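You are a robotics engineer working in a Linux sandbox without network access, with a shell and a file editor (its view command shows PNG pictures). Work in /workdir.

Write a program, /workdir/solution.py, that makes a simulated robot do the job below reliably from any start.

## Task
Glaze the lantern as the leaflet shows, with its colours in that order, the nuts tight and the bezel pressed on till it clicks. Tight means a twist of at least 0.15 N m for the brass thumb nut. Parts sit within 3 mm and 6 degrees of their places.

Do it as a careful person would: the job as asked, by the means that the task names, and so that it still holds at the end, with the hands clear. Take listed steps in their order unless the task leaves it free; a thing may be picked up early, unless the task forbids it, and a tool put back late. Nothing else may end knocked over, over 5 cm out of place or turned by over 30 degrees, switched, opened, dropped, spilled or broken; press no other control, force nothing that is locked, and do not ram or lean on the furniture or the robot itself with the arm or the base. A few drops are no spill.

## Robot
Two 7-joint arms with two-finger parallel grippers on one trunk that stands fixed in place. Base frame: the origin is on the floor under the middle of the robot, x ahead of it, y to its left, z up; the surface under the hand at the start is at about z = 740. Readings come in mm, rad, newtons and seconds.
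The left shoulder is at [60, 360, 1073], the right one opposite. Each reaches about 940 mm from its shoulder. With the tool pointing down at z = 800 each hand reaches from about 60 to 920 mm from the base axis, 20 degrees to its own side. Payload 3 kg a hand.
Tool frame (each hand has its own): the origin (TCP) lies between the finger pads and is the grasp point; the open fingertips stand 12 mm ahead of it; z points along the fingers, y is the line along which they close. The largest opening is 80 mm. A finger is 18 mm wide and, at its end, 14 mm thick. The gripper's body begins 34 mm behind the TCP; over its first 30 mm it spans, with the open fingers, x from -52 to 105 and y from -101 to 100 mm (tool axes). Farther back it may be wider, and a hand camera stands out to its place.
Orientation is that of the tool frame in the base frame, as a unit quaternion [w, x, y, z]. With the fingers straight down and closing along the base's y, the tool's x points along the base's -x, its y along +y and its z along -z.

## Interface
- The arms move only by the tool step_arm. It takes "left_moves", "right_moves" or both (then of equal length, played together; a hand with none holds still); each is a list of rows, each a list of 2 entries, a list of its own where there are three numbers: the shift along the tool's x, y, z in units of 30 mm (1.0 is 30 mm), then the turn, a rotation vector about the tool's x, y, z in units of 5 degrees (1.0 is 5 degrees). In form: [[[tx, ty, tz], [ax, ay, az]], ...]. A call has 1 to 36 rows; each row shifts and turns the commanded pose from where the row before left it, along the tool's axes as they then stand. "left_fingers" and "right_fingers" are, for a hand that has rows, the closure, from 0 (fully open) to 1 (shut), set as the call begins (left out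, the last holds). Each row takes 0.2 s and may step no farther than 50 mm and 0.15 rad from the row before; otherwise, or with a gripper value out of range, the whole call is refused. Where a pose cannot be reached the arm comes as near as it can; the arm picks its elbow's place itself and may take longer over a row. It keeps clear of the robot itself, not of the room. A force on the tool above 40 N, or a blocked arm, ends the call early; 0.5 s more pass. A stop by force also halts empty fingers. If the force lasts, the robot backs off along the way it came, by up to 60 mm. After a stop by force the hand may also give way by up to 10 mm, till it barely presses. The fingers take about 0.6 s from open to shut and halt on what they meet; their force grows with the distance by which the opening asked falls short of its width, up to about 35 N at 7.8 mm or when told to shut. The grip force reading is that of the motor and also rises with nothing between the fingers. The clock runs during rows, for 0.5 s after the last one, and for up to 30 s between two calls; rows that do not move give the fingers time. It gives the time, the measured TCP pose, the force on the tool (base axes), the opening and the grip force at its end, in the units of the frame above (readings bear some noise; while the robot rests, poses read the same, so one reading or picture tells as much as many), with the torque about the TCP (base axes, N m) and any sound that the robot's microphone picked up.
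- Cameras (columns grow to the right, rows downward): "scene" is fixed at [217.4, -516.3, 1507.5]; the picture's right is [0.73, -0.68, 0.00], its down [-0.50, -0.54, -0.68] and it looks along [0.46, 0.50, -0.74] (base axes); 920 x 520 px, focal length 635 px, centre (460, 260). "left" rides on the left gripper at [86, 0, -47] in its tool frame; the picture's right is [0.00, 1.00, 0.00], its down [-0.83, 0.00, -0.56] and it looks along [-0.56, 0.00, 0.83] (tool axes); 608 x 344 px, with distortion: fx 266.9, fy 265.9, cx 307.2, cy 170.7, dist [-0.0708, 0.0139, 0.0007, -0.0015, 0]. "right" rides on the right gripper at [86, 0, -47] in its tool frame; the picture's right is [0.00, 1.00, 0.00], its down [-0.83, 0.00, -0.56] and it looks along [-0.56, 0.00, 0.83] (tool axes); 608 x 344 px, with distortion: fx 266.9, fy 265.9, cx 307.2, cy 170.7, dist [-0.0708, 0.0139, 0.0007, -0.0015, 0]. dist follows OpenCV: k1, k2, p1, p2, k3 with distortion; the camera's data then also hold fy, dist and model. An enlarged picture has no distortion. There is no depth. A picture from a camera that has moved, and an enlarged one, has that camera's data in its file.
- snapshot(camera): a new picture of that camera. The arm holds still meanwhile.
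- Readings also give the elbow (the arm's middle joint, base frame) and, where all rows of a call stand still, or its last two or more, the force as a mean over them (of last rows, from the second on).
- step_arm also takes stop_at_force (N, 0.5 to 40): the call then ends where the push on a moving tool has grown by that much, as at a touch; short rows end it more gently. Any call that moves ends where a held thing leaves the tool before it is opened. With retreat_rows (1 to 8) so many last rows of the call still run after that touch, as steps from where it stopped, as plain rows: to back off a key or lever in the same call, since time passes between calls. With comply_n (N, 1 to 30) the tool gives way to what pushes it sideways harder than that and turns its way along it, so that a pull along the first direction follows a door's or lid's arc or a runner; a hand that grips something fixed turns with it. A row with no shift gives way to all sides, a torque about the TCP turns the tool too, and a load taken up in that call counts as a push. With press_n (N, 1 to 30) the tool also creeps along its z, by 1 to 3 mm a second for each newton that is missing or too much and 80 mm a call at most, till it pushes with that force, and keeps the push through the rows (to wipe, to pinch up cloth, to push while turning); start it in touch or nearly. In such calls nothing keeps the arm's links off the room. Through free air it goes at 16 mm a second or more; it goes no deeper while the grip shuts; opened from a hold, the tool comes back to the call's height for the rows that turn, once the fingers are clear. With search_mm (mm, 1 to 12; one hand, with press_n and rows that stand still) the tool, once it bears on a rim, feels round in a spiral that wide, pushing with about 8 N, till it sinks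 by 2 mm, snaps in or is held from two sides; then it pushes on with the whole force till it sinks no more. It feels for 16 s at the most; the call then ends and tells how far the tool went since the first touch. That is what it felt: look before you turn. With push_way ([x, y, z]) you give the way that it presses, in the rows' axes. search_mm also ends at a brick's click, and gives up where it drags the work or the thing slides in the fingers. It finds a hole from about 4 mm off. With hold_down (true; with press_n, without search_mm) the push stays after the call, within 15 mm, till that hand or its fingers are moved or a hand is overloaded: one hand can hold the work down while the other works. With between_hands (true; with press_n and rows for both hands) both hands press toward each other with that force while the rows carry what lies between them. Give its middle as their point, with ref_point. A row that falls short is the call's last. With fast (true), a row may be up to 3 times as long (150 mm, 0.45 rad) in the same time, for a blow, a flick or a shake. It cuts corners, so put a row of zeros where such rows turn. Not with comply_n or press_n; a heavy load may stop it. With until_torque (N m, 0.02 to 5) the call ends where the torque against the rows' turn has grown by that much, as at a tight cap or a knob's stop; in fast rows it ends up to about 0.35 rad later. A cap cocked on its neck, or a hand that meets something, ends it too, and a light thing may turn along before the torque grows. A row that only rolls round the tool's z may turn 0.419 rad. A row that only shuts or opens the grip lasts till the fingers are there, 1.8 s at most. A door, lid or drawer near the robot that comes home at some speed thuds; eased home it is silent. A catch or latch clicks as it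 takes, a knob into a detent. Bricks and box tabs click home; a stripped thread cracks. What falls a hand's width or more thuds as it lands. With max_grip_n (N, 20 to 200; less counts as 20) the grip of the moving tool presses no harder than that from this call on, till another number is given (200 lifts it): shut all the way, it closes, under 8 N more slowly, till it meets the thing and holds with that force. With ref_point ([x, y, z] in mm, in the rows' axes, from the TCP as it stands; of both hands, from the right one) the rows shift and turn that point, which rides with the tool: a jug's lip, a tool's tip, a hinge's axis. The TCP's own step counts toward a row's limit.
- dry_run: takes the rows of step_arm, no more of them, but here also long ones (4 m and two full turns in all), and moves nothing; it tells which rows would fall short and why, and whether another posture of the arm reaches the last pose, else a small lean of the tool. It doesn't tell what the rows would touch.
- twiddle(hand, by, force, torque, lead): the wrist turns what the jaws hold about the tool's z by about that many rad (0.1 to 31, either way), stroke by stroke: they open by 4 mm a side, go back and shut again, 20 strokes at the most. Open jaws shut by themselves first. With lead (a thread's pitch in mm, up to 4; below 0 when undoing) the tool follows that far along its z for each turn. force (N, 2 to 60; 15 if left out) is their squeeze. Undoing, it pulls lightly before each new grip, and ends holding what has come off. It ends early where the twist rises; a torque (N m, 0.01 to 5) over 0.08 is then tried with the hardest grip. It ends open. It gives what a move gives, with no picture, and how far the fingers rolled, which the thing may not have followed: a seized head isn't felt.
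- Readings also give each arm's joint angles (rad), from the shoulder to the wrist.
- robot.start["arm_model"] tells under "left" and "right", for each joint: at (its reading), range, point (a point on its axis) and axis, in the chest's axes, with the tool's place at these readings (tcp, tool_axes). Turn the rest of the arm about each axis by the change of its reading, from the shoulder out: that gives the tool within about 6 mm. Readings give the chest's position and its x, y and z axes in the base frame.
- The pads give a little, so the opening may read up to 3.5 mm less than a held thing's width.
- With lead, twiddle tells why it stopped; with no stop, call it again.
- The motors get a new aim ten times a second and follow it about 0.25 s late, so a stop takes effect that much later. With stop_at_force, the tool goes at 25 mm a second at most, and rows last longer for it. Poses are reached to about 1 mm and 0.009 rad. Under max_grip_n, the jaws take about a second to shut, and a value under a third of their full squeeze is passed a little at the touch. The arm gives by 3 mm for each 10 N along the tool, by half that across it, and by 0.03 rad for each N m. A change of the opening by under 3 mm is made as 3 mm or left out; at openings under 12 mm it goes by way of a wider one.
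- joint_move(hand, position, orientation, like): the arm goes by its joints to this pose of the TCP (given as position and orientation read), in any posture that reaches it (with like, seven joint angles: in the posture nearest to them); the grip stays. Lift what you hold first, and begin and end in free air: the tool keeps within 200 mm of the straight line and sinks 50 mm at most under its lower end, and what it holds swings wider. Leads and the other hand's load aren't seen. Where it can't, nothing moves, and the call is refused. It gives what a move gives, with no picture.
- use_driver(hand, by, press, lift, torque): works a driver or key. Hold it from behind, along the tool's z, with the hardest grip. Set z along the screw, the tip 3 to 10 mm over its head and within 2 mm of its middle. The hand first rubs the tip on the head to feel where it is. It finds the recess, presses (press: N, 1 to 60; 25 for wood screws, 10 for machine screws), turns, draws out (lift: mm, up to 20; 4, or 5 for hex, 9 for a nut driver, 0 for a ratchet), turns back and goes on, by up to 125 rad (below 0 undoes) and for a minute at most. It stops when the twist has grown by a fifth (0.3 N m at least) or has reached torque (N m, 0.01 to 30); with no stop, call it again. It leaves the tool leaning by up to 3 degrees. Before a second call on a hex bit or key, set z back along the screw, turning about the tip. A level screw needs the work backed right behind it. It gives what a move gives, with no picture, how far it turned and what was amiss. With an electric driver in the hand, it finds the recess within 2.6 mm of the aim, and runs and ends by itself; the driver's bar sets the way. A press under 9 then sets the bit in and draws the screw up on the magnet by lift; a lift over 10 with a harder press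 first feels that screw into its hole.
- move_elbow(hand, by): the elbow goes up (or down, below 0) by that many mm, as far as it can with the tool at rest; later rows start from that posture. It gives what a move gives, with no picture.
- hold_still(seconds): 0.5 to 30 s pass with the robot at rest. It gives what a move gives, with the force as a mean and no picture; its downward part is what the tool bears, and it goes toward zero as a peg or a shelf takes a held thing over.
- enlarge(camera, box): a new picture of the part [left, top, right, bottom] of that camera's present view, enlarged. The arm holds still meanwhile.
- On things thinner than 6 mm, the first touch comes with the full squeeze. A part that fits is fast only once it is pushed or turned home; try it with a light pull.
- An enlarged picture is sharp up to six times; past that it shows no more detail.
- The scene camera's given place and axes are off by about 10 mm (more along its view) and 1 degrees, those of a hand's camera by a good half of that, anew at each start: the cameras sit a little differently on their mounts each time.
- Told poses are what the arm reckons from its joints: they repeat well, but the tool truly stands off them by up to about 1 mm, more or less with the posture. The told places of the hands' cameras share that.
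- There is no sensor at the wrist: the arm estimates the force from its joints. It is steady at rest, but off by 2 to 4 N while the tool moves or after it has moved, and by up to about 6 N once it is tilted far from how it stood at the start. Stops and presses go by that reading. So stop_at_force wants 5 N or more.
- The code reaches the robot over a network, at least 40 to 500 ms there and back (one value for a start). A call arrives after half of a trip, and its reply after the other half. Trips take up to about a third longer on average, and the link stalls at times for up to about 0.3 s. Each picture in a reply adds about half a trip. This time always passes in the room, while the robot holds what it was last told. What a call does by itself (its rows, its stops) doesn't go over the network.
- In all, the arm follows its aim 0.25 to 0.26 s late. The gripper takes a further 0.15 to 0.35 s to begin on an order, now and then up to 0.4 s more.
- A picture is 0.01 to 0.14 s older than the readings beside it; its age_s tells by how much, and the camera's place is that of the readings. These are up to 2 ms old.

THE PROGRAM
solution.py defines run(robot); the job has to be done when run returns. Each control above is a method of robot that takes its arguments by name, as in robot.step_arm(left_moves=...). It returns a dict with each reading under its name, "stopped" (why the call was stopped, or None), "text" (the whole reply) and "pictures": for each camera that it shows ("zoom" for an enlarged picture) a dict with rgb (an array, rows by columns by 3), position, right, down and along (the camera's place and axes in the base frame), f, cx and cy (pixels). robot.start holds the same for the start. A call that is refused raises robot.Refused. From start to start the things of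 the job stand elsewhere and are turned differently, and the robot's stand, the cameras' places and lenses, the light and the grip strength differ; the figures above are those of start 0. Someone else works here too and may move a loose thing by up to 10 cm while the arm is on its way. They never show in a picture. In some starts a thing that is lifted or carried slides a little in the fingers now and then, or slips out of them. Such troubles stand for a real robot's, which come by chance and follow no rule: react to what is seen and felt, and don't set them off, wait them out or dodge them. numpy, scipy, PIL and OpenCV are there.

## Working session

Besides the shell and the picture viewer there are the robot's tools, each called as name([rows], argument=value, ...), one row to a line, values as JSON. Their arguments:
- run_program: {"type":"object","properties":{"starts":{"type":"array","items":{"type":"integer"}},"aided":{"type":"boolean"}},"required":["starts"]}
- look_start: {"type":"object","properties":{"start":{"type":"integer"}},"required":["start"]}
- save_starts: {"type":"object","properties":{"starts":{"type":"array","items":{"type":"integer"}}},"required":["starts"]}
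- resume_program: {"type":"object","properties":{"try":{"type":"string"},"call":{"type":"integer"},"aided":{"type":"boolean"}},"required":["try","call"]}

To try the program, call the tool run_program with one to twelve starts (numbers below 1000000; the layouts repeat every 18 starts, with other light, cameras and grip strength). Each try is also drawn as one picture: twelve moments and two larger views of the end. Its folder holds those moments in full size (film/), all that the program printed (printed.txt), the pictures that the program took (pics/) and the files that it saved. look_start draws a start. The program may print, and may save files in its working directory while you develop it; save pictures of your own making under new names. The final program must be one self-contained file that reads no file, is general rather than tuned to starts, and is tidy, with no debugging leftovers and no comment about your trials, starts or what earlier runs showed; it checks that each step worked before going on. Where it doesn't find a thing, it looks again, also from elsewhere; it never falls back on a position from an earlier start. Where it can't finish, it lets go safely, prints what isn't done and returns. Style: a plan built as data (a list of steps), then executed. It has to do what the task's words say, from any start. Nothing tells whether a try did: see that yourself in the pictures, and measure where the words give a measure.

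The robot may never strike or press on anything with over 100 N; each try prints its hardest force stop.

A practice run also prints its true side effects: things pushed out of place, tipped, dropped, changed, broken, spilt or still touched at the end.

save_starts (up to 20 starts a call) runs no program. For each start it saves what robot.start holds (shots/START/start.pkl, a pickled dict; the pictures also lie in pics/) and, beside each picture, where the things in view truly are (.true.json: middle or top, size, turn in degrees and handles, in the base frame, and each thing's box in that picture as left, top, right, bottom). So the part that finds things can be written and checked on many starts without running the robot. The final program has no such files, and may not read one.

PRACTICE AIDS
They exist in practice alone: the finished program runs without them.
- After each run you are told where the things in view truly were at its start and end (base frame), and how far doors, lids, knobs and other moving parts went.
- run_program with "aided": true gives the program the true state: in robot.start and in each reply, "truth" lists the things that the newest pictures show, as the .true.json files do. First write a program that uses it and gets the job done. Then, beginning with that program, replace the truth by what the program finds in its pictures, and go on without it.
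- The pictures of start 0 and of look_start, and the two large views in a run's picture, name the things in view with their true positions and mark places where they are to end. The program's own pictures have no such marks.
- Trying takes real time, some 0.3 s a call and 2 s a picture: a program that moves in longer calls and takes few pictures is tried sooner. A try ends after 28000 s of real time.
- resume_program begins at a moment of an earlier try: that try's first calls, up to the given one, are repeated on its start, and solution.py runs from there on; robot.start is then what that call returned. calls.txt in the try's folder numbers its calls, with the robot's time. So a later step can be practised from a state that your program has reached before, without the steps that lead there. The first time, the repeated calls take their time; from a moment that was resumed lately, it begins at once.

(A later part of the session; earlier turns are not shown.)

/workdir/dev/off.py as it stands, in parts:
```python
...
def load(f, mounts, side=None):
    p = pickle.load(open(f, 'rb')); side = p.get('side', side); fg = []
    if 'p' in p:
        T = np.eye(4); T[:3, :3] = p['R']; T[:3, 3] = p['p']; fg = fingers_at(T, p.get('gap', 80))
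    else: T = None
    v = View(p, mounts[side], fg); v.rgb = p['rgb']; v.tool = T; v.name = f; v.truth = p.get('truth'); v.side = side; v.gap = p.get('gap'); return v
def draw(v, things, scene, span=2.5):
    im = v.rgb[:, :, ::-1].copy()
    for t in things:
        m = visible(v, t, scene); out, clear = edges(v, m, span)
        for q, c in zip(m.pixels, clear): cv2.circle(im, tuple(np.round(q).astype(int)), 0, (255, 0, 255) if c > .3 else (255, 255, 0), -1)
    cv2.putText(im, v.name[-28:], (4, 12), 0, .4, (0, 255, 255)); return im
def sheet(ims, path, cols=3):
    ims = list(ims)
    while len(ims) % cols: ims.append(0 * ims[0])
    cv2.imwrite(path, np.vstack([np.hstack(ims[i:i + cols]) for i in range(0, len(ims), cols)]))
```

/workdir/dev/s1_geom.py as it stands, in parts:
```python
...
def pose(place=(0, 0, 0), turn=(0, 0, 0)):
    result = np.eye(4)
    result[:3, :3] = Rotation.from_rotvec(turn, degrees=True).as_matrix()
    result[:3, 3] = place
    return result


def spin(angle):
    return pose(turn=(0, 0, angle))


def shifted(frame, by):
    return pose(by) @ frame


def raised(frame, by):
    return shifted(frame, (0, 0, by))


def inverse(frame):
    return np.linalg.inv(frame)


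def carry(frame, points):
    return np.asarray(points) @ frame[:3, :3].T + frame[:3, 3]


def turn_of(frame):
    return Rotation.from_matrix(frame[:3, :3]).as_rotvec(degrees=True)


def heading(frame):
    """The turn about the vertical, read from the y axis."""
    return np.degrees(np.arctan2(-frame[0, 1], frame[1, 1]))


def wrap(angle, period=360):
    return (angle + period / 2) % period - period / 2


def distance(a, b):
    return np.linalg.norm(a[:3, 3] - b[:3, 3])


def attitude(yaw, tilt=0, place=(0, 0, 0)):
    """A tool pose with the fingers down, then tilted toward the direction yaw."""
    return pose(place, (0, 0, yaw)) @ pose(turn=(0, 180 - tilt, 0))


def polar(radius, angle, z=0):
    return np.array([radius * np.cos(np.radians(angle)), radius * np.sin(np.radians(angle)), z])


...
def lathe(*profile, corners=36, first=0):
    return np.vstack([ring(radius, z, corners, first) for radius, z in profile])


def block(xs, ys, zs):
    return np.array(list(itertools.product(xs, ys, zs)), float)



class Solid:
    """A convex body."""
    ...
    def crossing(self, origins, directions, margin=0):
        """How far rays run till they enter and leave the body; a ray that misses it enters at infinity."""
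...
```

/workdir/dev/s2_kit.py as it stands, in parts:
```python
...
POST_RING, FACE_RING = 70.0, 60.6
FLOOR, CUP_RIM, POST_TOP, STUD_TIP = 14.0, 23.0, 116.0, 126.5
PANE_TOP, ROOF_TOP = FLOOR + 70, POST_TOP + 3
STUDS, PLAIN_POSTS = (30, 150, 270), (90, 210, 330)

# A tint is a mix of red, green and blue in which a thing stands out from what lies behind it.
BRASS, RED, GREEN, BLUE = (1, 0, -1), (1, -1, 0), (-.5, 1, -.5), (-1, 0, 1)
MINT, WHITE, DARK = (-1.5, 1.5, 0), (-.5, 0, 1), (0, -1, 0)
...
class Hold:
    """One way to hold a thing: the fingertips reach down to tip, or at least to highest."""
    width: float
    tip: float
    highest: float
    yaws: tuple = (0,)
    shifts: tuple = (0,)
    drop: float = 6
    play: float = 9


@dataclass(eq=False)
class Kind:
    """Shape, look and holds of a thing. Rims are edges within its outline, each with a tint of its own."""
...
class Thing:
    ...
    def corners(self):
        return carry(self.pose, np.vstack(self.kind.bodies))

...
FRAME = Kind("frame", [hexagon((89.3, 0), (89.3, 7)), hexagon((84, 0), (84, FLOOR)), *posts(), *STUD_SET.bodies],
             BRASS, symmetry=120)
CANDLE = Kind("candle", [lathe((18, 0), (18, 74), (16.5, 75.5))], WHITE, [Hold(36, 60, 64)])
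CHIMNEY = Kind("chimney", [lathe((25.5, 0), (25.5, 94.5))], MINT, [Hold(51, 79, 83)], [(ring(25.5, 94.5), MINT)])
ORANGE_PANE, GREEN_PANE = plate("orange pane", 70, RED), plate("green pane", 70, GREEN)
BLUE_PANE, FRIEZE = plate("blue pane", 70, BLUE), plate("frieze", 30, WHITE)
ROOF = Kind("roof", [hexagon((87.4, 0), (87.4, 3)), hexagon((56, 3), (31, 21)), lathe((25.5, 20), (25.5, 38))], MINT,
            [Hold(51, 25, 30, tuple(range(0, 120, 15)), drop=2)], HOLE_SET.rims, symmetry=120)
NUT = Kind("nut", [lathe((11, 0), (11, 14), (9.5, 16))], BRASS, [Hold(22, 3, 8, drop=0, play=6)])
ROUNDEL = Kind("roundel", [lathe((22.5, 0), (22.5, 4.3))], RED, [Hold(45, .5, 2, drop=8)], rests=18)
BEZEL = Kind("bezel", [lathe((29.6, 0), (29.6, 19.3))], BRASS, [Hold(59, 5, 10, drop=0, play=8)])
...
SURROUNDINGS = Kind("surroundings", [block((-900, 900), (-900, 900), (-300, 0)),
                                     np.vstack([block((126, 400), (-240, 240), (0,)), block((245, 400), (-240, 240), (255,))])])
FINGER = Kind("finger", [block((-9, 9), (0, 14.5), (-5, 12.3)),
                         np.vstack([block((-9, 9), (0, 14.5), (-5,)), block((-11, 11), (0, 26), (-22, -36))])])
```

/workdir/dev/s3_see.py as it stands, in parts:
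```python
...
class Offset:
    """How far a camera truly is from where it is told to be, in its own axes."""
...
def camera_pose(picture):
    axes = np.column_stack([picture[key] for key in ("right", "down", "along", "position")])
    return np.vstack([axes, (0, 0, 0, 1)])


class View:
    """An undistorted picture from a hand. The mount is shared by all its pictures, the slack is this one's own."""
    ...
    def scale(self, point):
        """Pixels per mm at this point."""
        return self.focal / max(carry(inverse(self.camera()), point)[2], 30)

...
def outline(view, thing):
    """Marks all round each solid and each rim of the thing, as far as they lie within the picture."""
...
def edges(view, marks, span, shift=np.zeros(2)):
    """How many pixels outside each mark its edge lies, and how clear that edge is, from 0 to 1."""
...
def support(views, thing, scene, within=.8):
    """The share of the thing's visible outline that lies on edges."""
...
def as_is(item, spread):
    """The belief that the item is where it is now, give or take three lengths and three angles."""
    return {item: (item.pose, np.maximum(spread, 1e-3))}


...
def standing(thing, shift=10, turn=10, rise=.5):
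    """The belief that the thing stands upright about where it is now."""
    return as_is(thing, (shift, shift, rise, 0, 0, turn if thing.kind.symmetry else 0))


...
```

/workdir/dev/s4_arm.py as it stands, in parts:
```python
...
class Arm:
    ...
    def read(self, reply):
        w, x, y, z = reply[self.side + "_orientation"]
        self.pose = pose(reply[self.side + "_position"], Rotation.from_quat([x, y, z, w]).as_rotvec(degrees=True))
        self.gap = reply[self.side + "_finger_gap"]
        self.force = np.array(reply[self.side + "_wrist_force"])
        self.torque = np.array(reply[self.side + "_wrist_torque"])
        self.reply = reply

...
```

```bash
cd /workdir; cat > dev/t2.py <<'EOF'
import pickle, time, sys, glob
for f in 's1_geom s2_kit s3_see off'.split(): exec(open(f'dev/{f}.py').read())
s = int(sys.argv[1]); F = FS(s); mounts = dict(left=Offset(), right=Offset())
fr = Thing(FRAME, pose(F))
views = [load(f'runs/009_start{s}/{side}{k}.pkl', mounts, side) for side in ('right', 'left') for k in range(7) if glob.glob(f'runs/009_start{s}/{side}{k}.pkl')]
B = standing(fr, 20, 5, 10)
for m in mounts.values(): B |= as_is(m, (5, 5, 5, .7, .7, .7))
for w in views: B |= as_is(w.slack, (.4, .4, .4, .08, .08, .08))
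fit([(w, fr) for w in views], B, [], 20, (5, 5, 4, 3, 2, 1.2, 1))
sheet([draw(v, [fr], []) for v in views[:12]], '/tmp/a.png')
print(pickle.load(open(f'runs/009_start{s}/leftfingers.pkl', 'rb')).keys())
EOF
python3 dev/t2.py 13
```

```text
dict_keys(['position', 'right', 'down', 'along', 'f', 'cx', 'cy', 'age_s', 'rgb', 'p', 'R', 'gap', 'side', 'box', 'q'])
```

View /tmp/a.png

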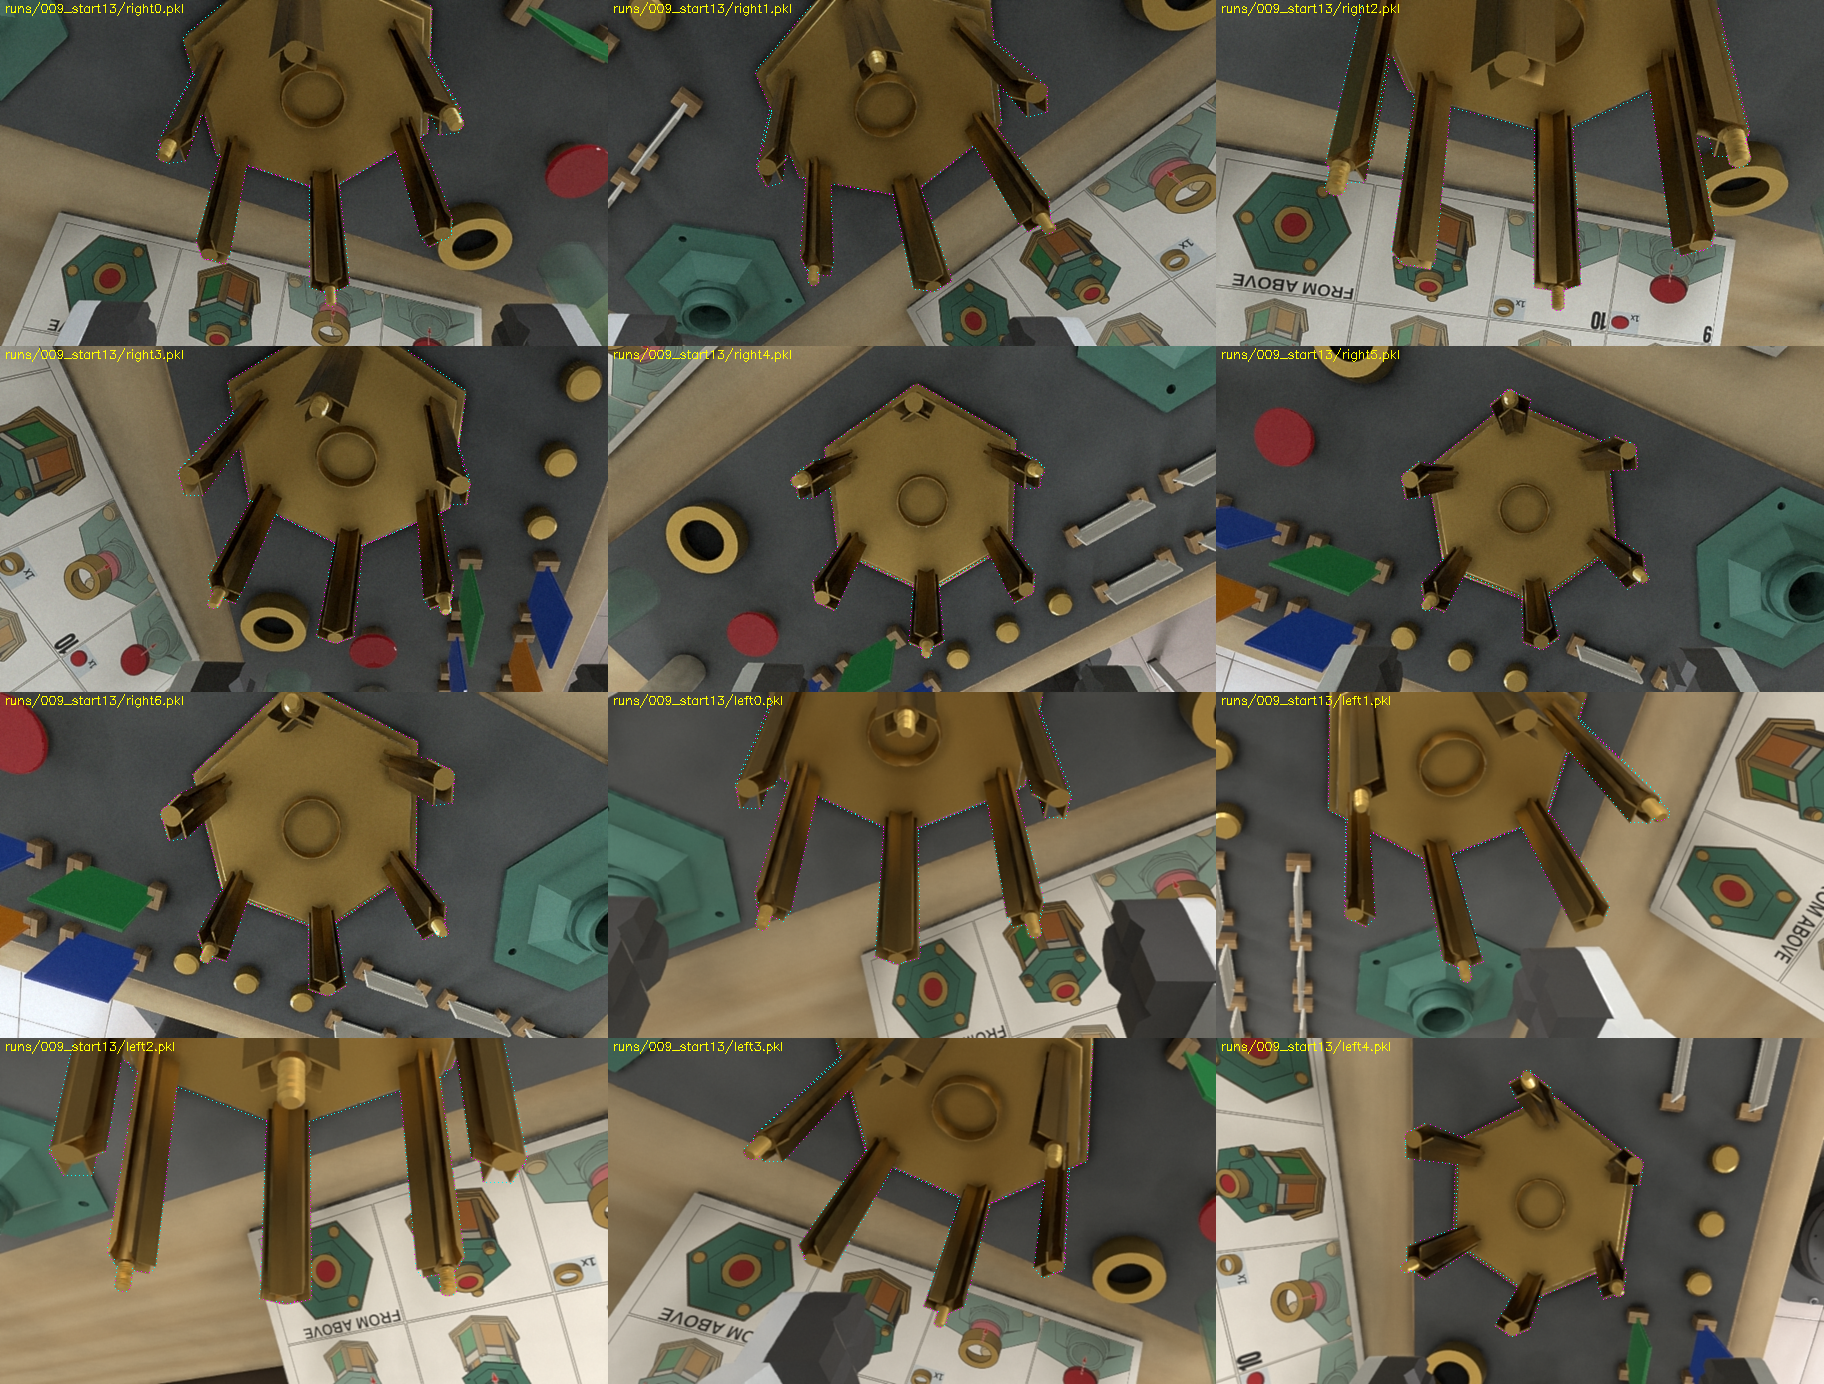

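```bash
cd /workdir; sed -i 's/^BRASS, RED, GREEN, BLUE = (1, 0, -1), /BRASS, RED, GREEN, BLUE = (.8, 0, -1.3), /' dev/s2_kit.py
cat > dev/t3.py <<'EOF'
import pickle, time, sys, glob
for f in 's1_geom s2_kit s3_see off'.split(): exec(open(f'dev/{f}.py').read())
CAL = {}
for s in (0, 2, 5, 8, 11, 13):
    F = FS(s); out = []
    for lev in (10, .01):
        mounts = dict(left=Offset(), right=Offset()); fr = Thing(FRAME, pose(F))
        views = [load(f'runs/009_start{s}/{side}{k}.pkl', mounts, side) for side in ('right', 'left') for k in range(7) if glob.glob(f'runs/009_start{s}/{side}{k}.pkl')]
        B = standing(fr, 20, 5, lev)
        for m in mounts.values(): B |= as_is(m, (5, 5, 5, .7, .7, .7))
        for w in views: B |= as_is(w.slack, (.4, .4, .4, .08, .08, .08))
        fit([(w, fr) for w in views], B, [], 20, (5, 5, 4, 3, 2, 1.2, 1)); out.append((fr.pose[:3, 3] - F).round(2))
    print(s, out, heading(fr.pose).round(2), round(support(views, fr, []), 2)); CAL[s] = {k: m.pose for k, m in mounts.items()}
    for f in sorted(glob.glob(f'runs/011_start{s}/[2-6]*_hover.pkl')):
        v = load(f, mounts)
        if v.gap > 5: continue
        w = 11 + v.gap / 2; v.fingers = []
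        pad = Thing(Kind('pads', [], rims=[(block((9,), (-w, w), (-5, 12.3)), DARK)]), v.tool)
        m = outline(v, pad); sc = v.scale(v.tool[:3, 3]); o, c = edges(v, m, 3 * sc); res = []
        for n in ((0, -1), (0, 1), (-1, 0), (1, 0)):
            k = (m.normals @ n > .8) & (c > .9); res.append(f'{np.median(o[k]) / sc:5.2f}({k.sum():2d})' if k.sum() > 2 else '    -    ')
        print('    ', v.side[0], v.gap, 'tip/bottom/left/right', *res)
pickle.dump(CAL, open('dev/cal009.pkl', 'wb'))
EOF
python3 dev/t3.py 2>&1 | grep -v Warn
```

```text
0 [array([-0.12,  0.24, -0.12]), array([-0.13,  0.26, -0.  ])] 0.07 0.43
2 [array([-0.45, -0.43, -1.76]), array([-0.7 , -0.31, -0.  ])] -0.35 0.38
     r 2.4 tip/bottom/left/right -2.89(13)  1.58(10) -1.96( 9) -1.53(11)
     r 2.4 tip/bottom/left/right -3.05( 8)  1.50(16) -2.06( 5) -1.50(11)
     r 2.4 tip/bottom/left/right -1.88(10)  0.95( 8)  2.72(12) -1.32(12)
     r 2.4 tip/bottom/left/right -2.08( 5)  1.10(15) -1.96(11) -1.65(10)
5 [array([-0.47,  0.19,  0.6 ]), array([-0.39,  0.13,  0.  ])] 0.61 0.49
     r 1.9 tip/bottom/left/right -2.78( 9)  1.33(16) -0.37( 9) -3.03( 6)
     r 2.2 tip/bottom/left/right -2.11( 9)  0.53(15) -0.39(10) -2.66( 9)
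     r 2.2 tip/bottom/left/right -2.50(13)  1.37( 3) -1.03(10) -2.42( 9)
     r 2.2 tip/bottom/left/right -3.18( 5)  1.80(11) -0.35( 8) -2.99( 9)
     r 2.2 tip/bottom/left/right -2.79( 9)     -     -1.63( 8) -1.74( 8)
8 [array([-0.12,  0.05, -1.28]), array([-0.3 ,  0.11, -0.  ])] -0.26 0.52
     r 2.3 tip/bottom/left/right -2.32(12)  0.94(16) -2.60( 9) -0.62(10)
     r 2.3 tip/bottom/left/right -2.46(11)  0.92(17) -2.67( 9) -0.58(11)
     r 2.3 tip/bottom/left/right -1.99(11)  0.49(17) -2.43(12) -0.74(10)
     r 2.3 tip/bottom/left/right  0.23( 4)  1.03( 4) -1.70(11) -1.58( 9)
11 [array([-0.31,  0.2 , -0.24]), array([-0.37,  0.21, -0.  ])] 0.15 0.47
     l 2.3 tip/bottom/left/right -1.72(11)     -      0.18(11) -3.10( 4)
     r 2.3 tip/bottom/left/right -1.74(13) -0.02(16) -1.65( 8) -1.59(10)
     r 2.3 tip/bottom/left/right -1.63(12)     -     -1.09( 9) -2.15(10)
     l 2.3 tip/bottom/left/right -1.71(10)     -      0.01(12) -2.99( 3)
     r 2.3 tip/bottom/left/right -1.66(10) -0.04(14) -2.10( 7) -1.08( 9)
13 [array([-0.13,  0.18,  1.96]), array([0.2 , 0.09, 0.  ])] 0.26 0.44
```

```bash
cd /workdir; python3 - <<'EOF'
s = open('dev/s2_kit.py').read()
s += '''HOLDER = Kind("holder", [block((-10, 10), (22 * way, 41 * way), (0, 14)) for way in (-1, 1)])
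SHUT_PADS = Kind("pads", [], rims=[(block((9,), (-9.4, 9.4), (-6, 9.6)), DARK)])

'''
s = s.replace('''(-22, -36))])])

HOLDER''', '''(-22, -36))])])
HOLDER''')
open('dev/s2_kit.py', 'w').write(s)
EOF
cat > dev/s4_arm.py <<'EOF'

# ---------------------------------------------------------------- the arms

FINGERTIP = 12.3
EASY_STRETCH, FULL_STRETCH = 692, 713
ROW_SHIFT, ROW_TURN, ROWS_A_CALL = 45, 8, 36


def skin(xs, ys, zs, step=5):
    """Points on the faces of a box."""
    axes = [np.linspace(low, high, int(np.ceil(abs(high - low) / step)) + 1) for low, high in (xs, ys, zs)]
    points = block(*axes)
    return points[np.any([np.isin(points[:, i], ends) for i, ends in enumerate((xs, ys, zs))], axis=0)]


def hand_body():
    body = skin((-19, 19), (-101, 101), (-110, -34))
    body[:, 0] *= 1 + (-34 - body[:, 2]) / 110
    return np.vstack([body[body[:, 2] > -110], skin((-52, -30), (-16, 16), (-81, -45)),
                      skin((76, 112), (-12, 12), (-83, -49)), lathe((44, -110), (44, -140), (50, -170), corners=48)])


def finger_skin():
    points = skin((-9, 9), (0, 14.5), (-34, FINGERTIP), 4)
    points[:, 1] *= np.interp(points[:, 2], (-22, -5), (1.7, 1))
    return points


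HAND_BODY, FINGER_SKIN = hand_body(), finger_skin()


def hand_points(gap):
    one = FINGER_SKIN + (0, gap / 2, 0)
    return np.vstack([HAND_BODY, one, one * (1, -1, 1)])


class Arm:
    def __init__(self, robot, side):
        self.robot, self.side = robot, side
        self.outward = 1 if side == "left" else -1
        self.shoulder = np.add(robot.start["arm_model"][side]["point"][0], robot.start["chest position"])
        self.read(robot.start)
        self.aim = self.pose
        self.lens = robot.start["pictures"][side]
        self.eye, self.mount = inverse(self.pose) @ camera_pose(self.lens), Offset()

    def read(self, reply):
        w, x, y, z = reply[self.side + "_orientation"]
        self.pose = pose(reply[self.side + "_position"], Rotation.from_quat([x, y, z, w]).as_rotvec(degrees=True))
        self.gap = reply[self.side + "_finger_gap"]
        self.torque = np.array(reply[self.side + "_wrist_torque"])
        self.reply = reply

    def fingers(self):
        return [Thing(FINGER, self.pose @ spin(side) @ pose((0, self.gap / 2, 0))) for side in (0, 180)]

    def look(self, points=None, margin=12):
        """A picture of all that the camera sees, or a closer one of the points."""
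        size = np.array(self.lens["rgb"].shape[1::-1])
        low, high = np.zeros(2), size
        if points is not None:
            local = carry(inverse(self.pose @ self.eye @ self.mount.pose), points)
            flat = np.clip(local[:, :2] / np.maximum(local[:, 2:], 15), -1.3, 1.3)
            flat *= 1 + self.lens["dist"][0] * (flat ** 2).sum(1, keepdims=True)
            pixels = flat * self.lens["f"] + (self.lens["cx"], self.lens["cy"])
            half = size / 2 * np.clip(max((np.ptp(pixels, axis=0) + 2 * margin) / size), 1 / 5, 1)
            middle = np.clip((pixels.min(0) + pixels.max(0)) / 2, half, size - half)
            low, high = middle - half, middle + half
        reply = self.robot.enlarge(camera=self.side, box=np.rint([*low, *high]).astype(int).tolist())
        return View(reply["pictures"]["zoom"], self.mount, self.fingers())

    def viewpoint(self, target, yaw, tilt, away):
        """The tool pose at which the camera looks at the target from so far away."""
        tool = attitude(yaw, tilt)
        return shifted(tool, target - carry(tool @ self.eye, (0, 0, away)))

    def bearing(self, place):
        x, y, _ = place - self.shoulder
        return np.degrees(np.arctan2(y, x))

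    def stretch(self, tool):
        """How far the wrist is from the shoulder at this tool pose."""
        x, y, z = (tool[:3, 3] - self.shoulder) @ tool[:3, :3]
        return np.hypot(np.hypot(x, y) - 88, z - 207)

    def easy_yaw(self, tool):
        return self.bearing(tool[:3, 3]) - 45 * self.outward

    def twist(self, tool):
        """How far the last joint is from the middle of its range at this tool pose."""
        return wrap(heading(tool) - self.easy_yaw(tool))

    def strain(self, tool):
        """What a pose costs the arm; infinite where it is out of reach."""
        stretch, twist = self.stretch(tool), abs(self.twist(tool))
        if stretch > FULL_STRETCH or twist > 150:
            return np.inf
        return .5 * max(0, stretch - EASY_STRETCH) + .015 * twist + .1 * max(0, twist - 120)

    def within_reach(self, tool, stretch=FULL_STRETCH):
        while self.stretch(tool) > stretch:
            tool = shifted(tool, polar(-3, self.bearing(tool[:3, 3])))
        return tool

    def line(self, start, end, step=ROW_SHIFT):
        """Poses along a straight line, with the wrist turning the way round that its last joint allows."""
        yaw0, yaw1 = (self.easy_yaw(tool) + self.twist(tool) for tool in (start, end))
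        first = spin(-yaw0) @ pose(turn=turn_of(start))
        lean = turn_of(inverse(first) @ spin(-yaw1) @ end)
        rows = np.ceil(max(1e-6, distance(start, end) / step, (np.linalg.norm(lean) + abs(yaw1 - yaw0)) / ROW_TURN))
        return [pose((1 - t) * start[:3, 3] + t * end[:3, 3], (0, 0, (1 - t) * yaw0 + t * yaw1))
                @ first @ pose(turn=t * lean) for t in np.arange(1, rows + 1) / rows]

    def route(self, start, end, height):
        """Up to the given height, across and down again."""
        over_start, over_end = (raised(tool, max(0, height - tool[2, 3])) for tool in (start, end))
        across = [self.within_reach(tool) for tool in self.line(over_start, over_end, ROW_SHIFT - 8)]
        way = [start]
        for tool in [over_start] + across + [end]:
            if not np.allclose(tool, way[-1]):
                way += self.line(way[-1], tool)
        return way[1:]

    def follow(self, way, gap=None, **guards):
        """Runs along the poses and tells whether the hand got to the last one."""
        if gap is not None:
            guards[self.side + "_fingers"] = float(np.clip(1 - gap / 80, 0, 1))
        for first in range(0, len(way), ROWS_A_CALL):
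            part = way[first:first + ROWS_A_CALL]
            steps = [inverse(a) @ b for a, b in zip([self.aim] + part, part)]
            rows = [[(step[:3, 3] / 30).tolist(), (turn_of(step) / 5).tolist()] for step in steps]
            self.read(self.robot.step_arm(**{self.side + "_moves": rows}, **guards))
            ended = not self.reply["stopped"] and distance(self.pose, part[-1]) < 6
            self.aim = part[-1] if ended else self.pose
            if not ended:
                return False
        return True

    def move(self, tool, step=ROW_SHIFT, **options):
        return self.follow(self.line(self.aim, tool, step), **options)

    def grip(self, gap):
        self.follow([self.aim], gap)

EOF
cat > dev/s5_grasp.py <<'EOF'

# ---------------------------------------------------------------- choosing a grasp

ROOM = 1.8
TILTS = range(-45, 50, 5)
STROKE_STEP, LONGEST_STROKE = 5, 150


class Obstacles:
    def __init__(self, things):
        self.solids = [Solid(carry(thing.pose, corners)) for thing in things for corners in thing.kind.bodies]
        self.low = np.array([solid.corners.min(0) for solid in self.solids]) - ROOM
        self.high = np.array([solid.corners.max(0) for solid in self.solids]) + ROOM
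        self.low[:, 2] = -np.inf

    def lift(self, points):
        """How far the points must rise to be clear of everything, and to stay so on their way up."""
        need = 0.0
        for i in np.flatnonzero(np.all((self.low < points.max(0)) & (self.high > points.min(0)), axis=1)):
            near = points[points[:, 2] < self.high[i, 2] - need]
            near = near[np.all((near > self.low[i]) & (near < self.high[i]), axis=1)]
            enter, leave = self.solids[i].crossing(near, np.array([0, 0, 1]), ROOM)
            need = leave[enter < np.inf].max(initial=need)
        return need


def grasp_pose(hold, yaw, tilt, shift):
    """The tool in the axes of the thing. A tilted hand holds with the lower corner of its pads."""
    on_pad = (float(np.clip(tilt / 6, -5, 5)), 0, FINGERTIP)
    return attitude(yaw, tilt, polar(shift, yaw, hold.tip)) @ inverse(pose(on_pad))


@dataclass
class Stance:
    """One of the equal turns of a thing, with what it costs the hand to hold it so."""
    cost: float = np.inf
    turn: float = 0
    lift: float = 0
    stroke: float = 0


@dataclass
class Transfer:
    """How one thing gets from where it stands to its seat."""
    cost: float
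    arm: Arm
    thing: Thing
    hold: Hold
    grasp: np.ndarray
    picking: Stance
    placing: Stance

    def pick_pose(self):
        return self.thing.pose @ spin(self.picking.turn) @ self.grasp


def best_stance(arm, grasp, place, symmetry, rise, hand, obstacles, allowed):
    """The cheapest way to hold a thing at the place, if the hand may stay higher by the allowed lift."""
    best = Stance()
    tools = {turn: place @ spin(turn) @ grasp for turn in range(0, 360, symmetry or 15)}
    strains = {turn: max(arm.strain(tool), arm.strain(raised(tool, rise))) for turn, tool in tools.items()}
    for turn in sorted(tools, key=strains.get):
        if strains[turn] >= best.cost:
            break
        lift = obstacles.lift(carry(tools[turn], hand))
        if lift <= allowed and strains[turn] + 2 * lift < best.cost:
            best = Stance(strains[turn] + 2 * lift, turn, lift)
    return best


def best_stroke(arm, grasp, place, hand, obstacles):
    """The stance from which the hand can turn the thing at the place farthest clockwise."""
    best, strains = Stance(), []
    for turn in range(-180, 360, STROKE_STEP):
        tool = place @ spin(turn) @ grasp
        strain = max(arm.strain(tool), arm.strain(raised(tool, 20)))
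        free = strain < np.inf and obstacles.lift(carry(tool, hand)) == 0
        strains = strains + [strain] if free else []
        for count in range(7, min(len(strains), LONGEST_STROKE // STROKE_STEP + 1) + 1):
            stroke = STROKE_STEP * (count - 1)
            cost = max(strains[-count:]) + 2000 / stroke
            if cost < best.cost:
                best = Stance(cost, turn, 0, stroke)
    return best


def best_transfer(arms, things, seat, entry, scene):
    """The easiest way to bring one of the things to the seat, or None."""
    kind, best = things[0].kind, None
    around = {thing: Obstacles([other for other in scene if other is not thing]) for thing in things}
    lantern = Obstacles([other for other in scene if other not in things])
    ways = [(.25 * abs(tilt) + .2 * abs(shift), hold, yaw, tilt, shift)
            for hold in kind.holds for yaw in hold.yaws for tilt in TILTS for shift in hold.shifts]
    for (cost, hold, *way), arm in itertools.product(sorted(ways, key=lambda way: way[0]), arms):
        if best and cost >= best.cost:
            break
        wide, narrow = hand_points(hold.width + 2 * hold.play), hand_points(hold.width + hold.release)
        low_grasp = grasp_pose(hold, *way)

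        def placing_with(grasp):
            if kind is NUT:
                return best_stroke(arm, grasp, raised(seat, NUT_PERCH), narrow, lantern)
            return best_stance(arm, grasp, seat, kind.symmetry, entry + 20, narrow, lantern, hold.drop)

        if kind is not NUT and placing_with(raised(low_grasp, hold.highest - hold.tip)).cost == np.inf:
            continue
        placings = {}
        for thing in things:
            picking = best_stance(arm, low_grasp, thing.pose, kind.symmetry, 100, wide, around[thing],
                                  hold.highest - hold.tip)
            if picking.cost == np.inf:
                continue
            grasp = raised(low_grasp, picking.lift)
            if picking.lift not in placings:
                placings[picking.lift] = placing_with(grasp)
            placing = placings[picking.lift]
            if cost + picking.cost + placing.cost < (best.cost if best else np.inf):
                best = Transfer(cost + picking.cost + placing.cost, arm, thing, hold, grasp, picking, placing)
    return best

EOF
python3 - <<'EOF'
s = open('/workdir/dev/s2_kit.py').read()
s = s.replace("    play: float = 9\n", "    play: float = 9\n    release: float = 8\n")
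s = s.replace("Hold(22, 3, 8, drop=0, play=6)", "Hold(22, 3.5, 6, play=6, release=5.5)")
s = s.replace("STUDS, PLAIN_POSTS =", "NUT_PERCH = 6\nSTUDS, PLAIN_POSTS =")
open('/workdir/dev/s2_kit.py', 'w').write(s)
EOF
cat > dev/layout.py <<'EOF'
def nominal(F):
    T = [Thing(FRAME, pose(F), True), Thing(SURROUNDINGS, pose(F), True)]
    P = dict(b=BLUE_PANE, o=ORANGE_PANE, g=GREEN_PANE)
    for x, cols in ((-165, 'bog'), (-100, 'gbo')):
        for y, c in zip((125, 215, 305), cols):
            T += [Thing(P[c], pose(F + [x, y, 0])), Thing(FRIEZE, pose(F + [x, -y, 0])), Thing(HOLDER, pose(F + [x, y, 0])), Thing(HOLDER, pose(F + [x, -y, 0]))]
    for y in (-55, 0, 55): T.append(Thing(NUT, pose(F + [-150, y, 0])))
    for n, p in ((CANDLE, (-20, 300, 0)), (CHIMNEY, (72, 280, 0)), (ROUNDEL, (-20, 200, 18)), (BEZEL, (72, 175, 0)), (ROOF, (28, -245, 0))):
        T.append(Thing(n, pose(F + p)))
    return T
def face(a, z): return pose(polar(FACE_RING, a, z), (0, 0, a))
def steps(first=180, fr=None):
    A = [(first + 60 * i) % 360 for i in range(6)]
    return [(CANDLE, pose((0, 0, FLOOR)), 9), (CHIMNEY, pose((0, 0, FLOOR)), 91)] + \
  [(c, face(a, FLOOR), 102) for c, a in zip([ORANGE_PANE, GREEN_PANE, BLUE_PANE] * 2, A)] + \
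  [(FRIEZE, face(a, PANE_TOP), 32) for a in fr or A] + [(ROOF, pose((0, 0, POST_TOP)), 10.5)] + \
  [(NUT, pose(polar(70, a, ROOF_TOP)), 7.5) for a in STUDS] + [(ROUNDEL, pose((0, 0, POST_TOP + 35.3)), 3), (BEZEL, pose((0, 0, POST_TOP + 22.3)), 16)]
EOF
cat > dev/p1.py <<'EOF'
import pickle, time, sys
for f in 's1_geom s2_kit s3_see s4_arm s5_grasp layout'.split(): exec(open(f'dev/{f}.py').read())
class Rob: start = pickle.load(open('shots/0/start.pkl', 'rb'))
arms = [Arm(Rob, s) for s in ('left', 'right')]
for off in eval(sys.argv[1]):
    F = np.array([770 + off[0], -100 + off[1], 760.]); T = nominal(F); print('=====', off); t0 = time.time()
    for kind, seat, entry in eval(sys.argv[2]):
        b = best_transfer(arms, [t for t in T if t.kind is kind and not t.fitted], pose(F) @ seat, entry, T)
        if not b: print(kind.name, 'NONE'); t = [t for t in T if t.kind is kind and not t.fitted][0]; t.pose = pose(F) @ seat; t.fitted = True; continue
        pk = b.pick_pose(); st = pose(F) @ seat @ spin(b.placing.turn); pl = st @ b.grasp
        tilt = np.degrees(np.arctan2(-b.grasp[2, 0], -b.grasp[2, 2]))
        if b.cost > float(sys.argv[3]): print(f'{kind.name[:7]:7s} {heading(seat):4.0f} {b.arm.side[0]} c{b.cost:3.0f} w{b.hold.width:2.0f} tilt {tilt:3.0f} from {(b.thing.pose[:2,3]-F[:2]).round()} yaw {heading(pk):4.0f}->{heading(pl):4.0f} str {b.arm.stretch(pk):.0f} {b.arm.stretch(pl):.0f} drop {b.placing.lift:.1f} stroke {b.placing.stroke} g {b.grasp[:3,3].round()}')
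        b.thing.pose = st; b.thing.fitted = True
    print('time', round(time.time() - t0))
EOF
python3 dev/p1.py "[(0,0),(0,50),(50,50)]" "steps(300)" 8
```

```text
===== (0, 0)
candle    -0 l c 12 w36 tilt  30 from [-20. 300.] yaw  -60-> -60 str 563 679 drop 2.2 stroke 0 g [-2.  0. 73.]
green p   -0 r c 34 w 3 tilt  20 from [-165.  305.] yaw   90->  90 str 653 707 drop 9.7 stroke 0 g [-0. -1. 69.]
blue pa   60 r c 10 w 3 tilt  15 from [-100.  215.] yaw   90-> -30 str 663 693 drop 0.0 stroke 0 g [ 0. 11. 69.]
frieze    -0 r c 12 w 3 tilt  35 from [-100. -305.] yaw   90->  90 str 555 697 drop 0.0 stroke 0 g [-0. -3. 29.]
nut       -0 r c 28 w22 tilt  20 from [-150.  -55.] yaw   60->  70 str 474 694 drop 0.0 stroke 95 g [-1.  0. 16.]
nut       -0 l c 20 w22 tilt   0 from [-150.   55.] yaw  -60->  25 str 610 689 drop 0.0 stroke 110 g [-0.  0. 16.]
nut       -0 r c 20 w22 tilt   0 from [-150.    0.] yaw   30-> 145 str 537 648 drop 0.0 stroke 110 g [-0.  0. 16.]
roundel   -0 r c 17 w45 tilt  15 from [-20. 200.] yaw   30->  60 str 698 630 drop 4.8 stroke 0 g [-1.  0. 13.]
time 7
===== (0, 50)
candle    -0 l c  9 w36 tilt  10 from [-20. 300.] yaw  -60-> -30 str 591 698 drop 1.2 stroke 0 g [-0.  0. 72.]
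green p   -0 r c 56 w 3 tilt  35 from [-165.  305.] yaw   90->  90 str 667 711 drop 17.9 stroke 0 g [-0.  3. 69.]
blue pa   60 l c 10 w 3 tilt  15 from [-165.  125.] yaw  -90-> -30 str 512 697 drop 0.0 stroke 0 g [ 0. 11. 69.]
blue pa -120 r c  8 w 3 tilt  15 from [-100.  215.] yaw   90-> 150 str 694 668 drop 0.0 stroke 0 g [ 0. 11. 69.]
frieze    -0 r c 17 w 3 tilt  35 from [-165. -305.] yaw   90->  90 str 481 707 drop 0.0 stroke 0 g [-0. -3. 29.]
nut       -0 r c 38 w22 tilt  20 from [-150.  -55.] yaw   75->  70 str 500 710 drop 0.0 stroke 90 g [-1.  0. 16.]
nut       -0 l c 20 w22 tilt   0 from [-150.   55.] yaw  -60->  25 str 582 663 drop 0.0 stroke 110 g [-0.  0. 16.]
nut       -0 r c 20 w22 tilt   0 from [-150.    0.] yaw   30-> 145 str 560 662 drop 0.0 stroke 110 g [-0.  0. 16.]
roundel   -0 l c 14 w45 tilt  15 from [-20. 200.] yaw  -60-> -60 str 604 688 drop 4.8 stroke 0 g [-1.  0. 13.]
time 7
===== (50, 50)
candle    -0 l c 16 w36 tilt  30 from [-20. 300.] yaw  -60->  -0 str 608 698 drop 2.2 stroke 0 g [-2.  0. 73.]
chimney   -0 l c  8 w51 tilt  30 from [ 72. 280.] yaw  -45-> -45 str 682 689 drop 0.0 stroke 0 g [-2.  0. 92.]
orange   -60 r c 15 w 3 tilt  15 from [-165.  215.] yaw   90->  30 str 682 707 drop 0.0 stroke 0 g [ 0. 11. 69.]
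green p   -0 r c123 w60 tilt  40 from [-100.  125.] yaw   -0->  -0 str 616 689 drop 55.4 stroke 0 g [-4.  0. 74.]
blue pa   60 l c 37 w 3 tilt  25 from [-165.  125.] yaw  -90-> -30 str 543 704 drop 12.1 stroke 0 g [-0. -1. 69.]
orange   120 l c 16 w 3 tilt  15 from [-100.  305.] yaw  -90->  30 str 577 704 drop 0.0 stroke 0 g [ 0. 11. 69.]
green p  180 l c 18 w 3 tilt  15 from [-165.  305.] yaw  -90-> -90 str 512 701 drop 3.0 stroke 0 g [ 0.  5. 69.]
blue pa -120 l c 36 w 3 tilt  25 from [-100.  215.] yaw  -90-> -30 str 584 700 drop 12.1 stroke 0 g [-0. -1. 69.]
frieze    -0 r c 61 w60 tilt  35 from [-100. -305.] yaw   -0->  -0 str 493 693 drop 24.9 stroke 0 g [-3.  0. 34.]
frieze    60 r c 23 w 3 tilt -45 from [-165. -215.] yaw   90-> 150 str 572 712 drop 0.0 stroke 0 g [ 0.  5. 28.]
nut NONE
nut       -0 l c 21 w22 tilt  20 from [-150.   55.] yaw  -75->  40 str 584 682 drop 0.0 stroke 140 g [-1.  0. 16.]
nut       -0 r c 30 w22 tilt   0 from [-150.    0.] yaw   30-> 145 str 603 710 drop 0.0 stroke 110 g [-0.  0. 16.]
roundel   -0 l c 20 w45 tilt  30 from [-20. 200.] yaw  -60-> -45 str 627 686 drop 6.0 stroke 0 g [-2.  0. 14.]
bezel     -0 l c 13 w59 tilt  30 from [ 72. 175.] yaw  -15-> -45 str 701 686 drop 0.0 stroke 0 g [-2.  0. 18.]
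time 7
```

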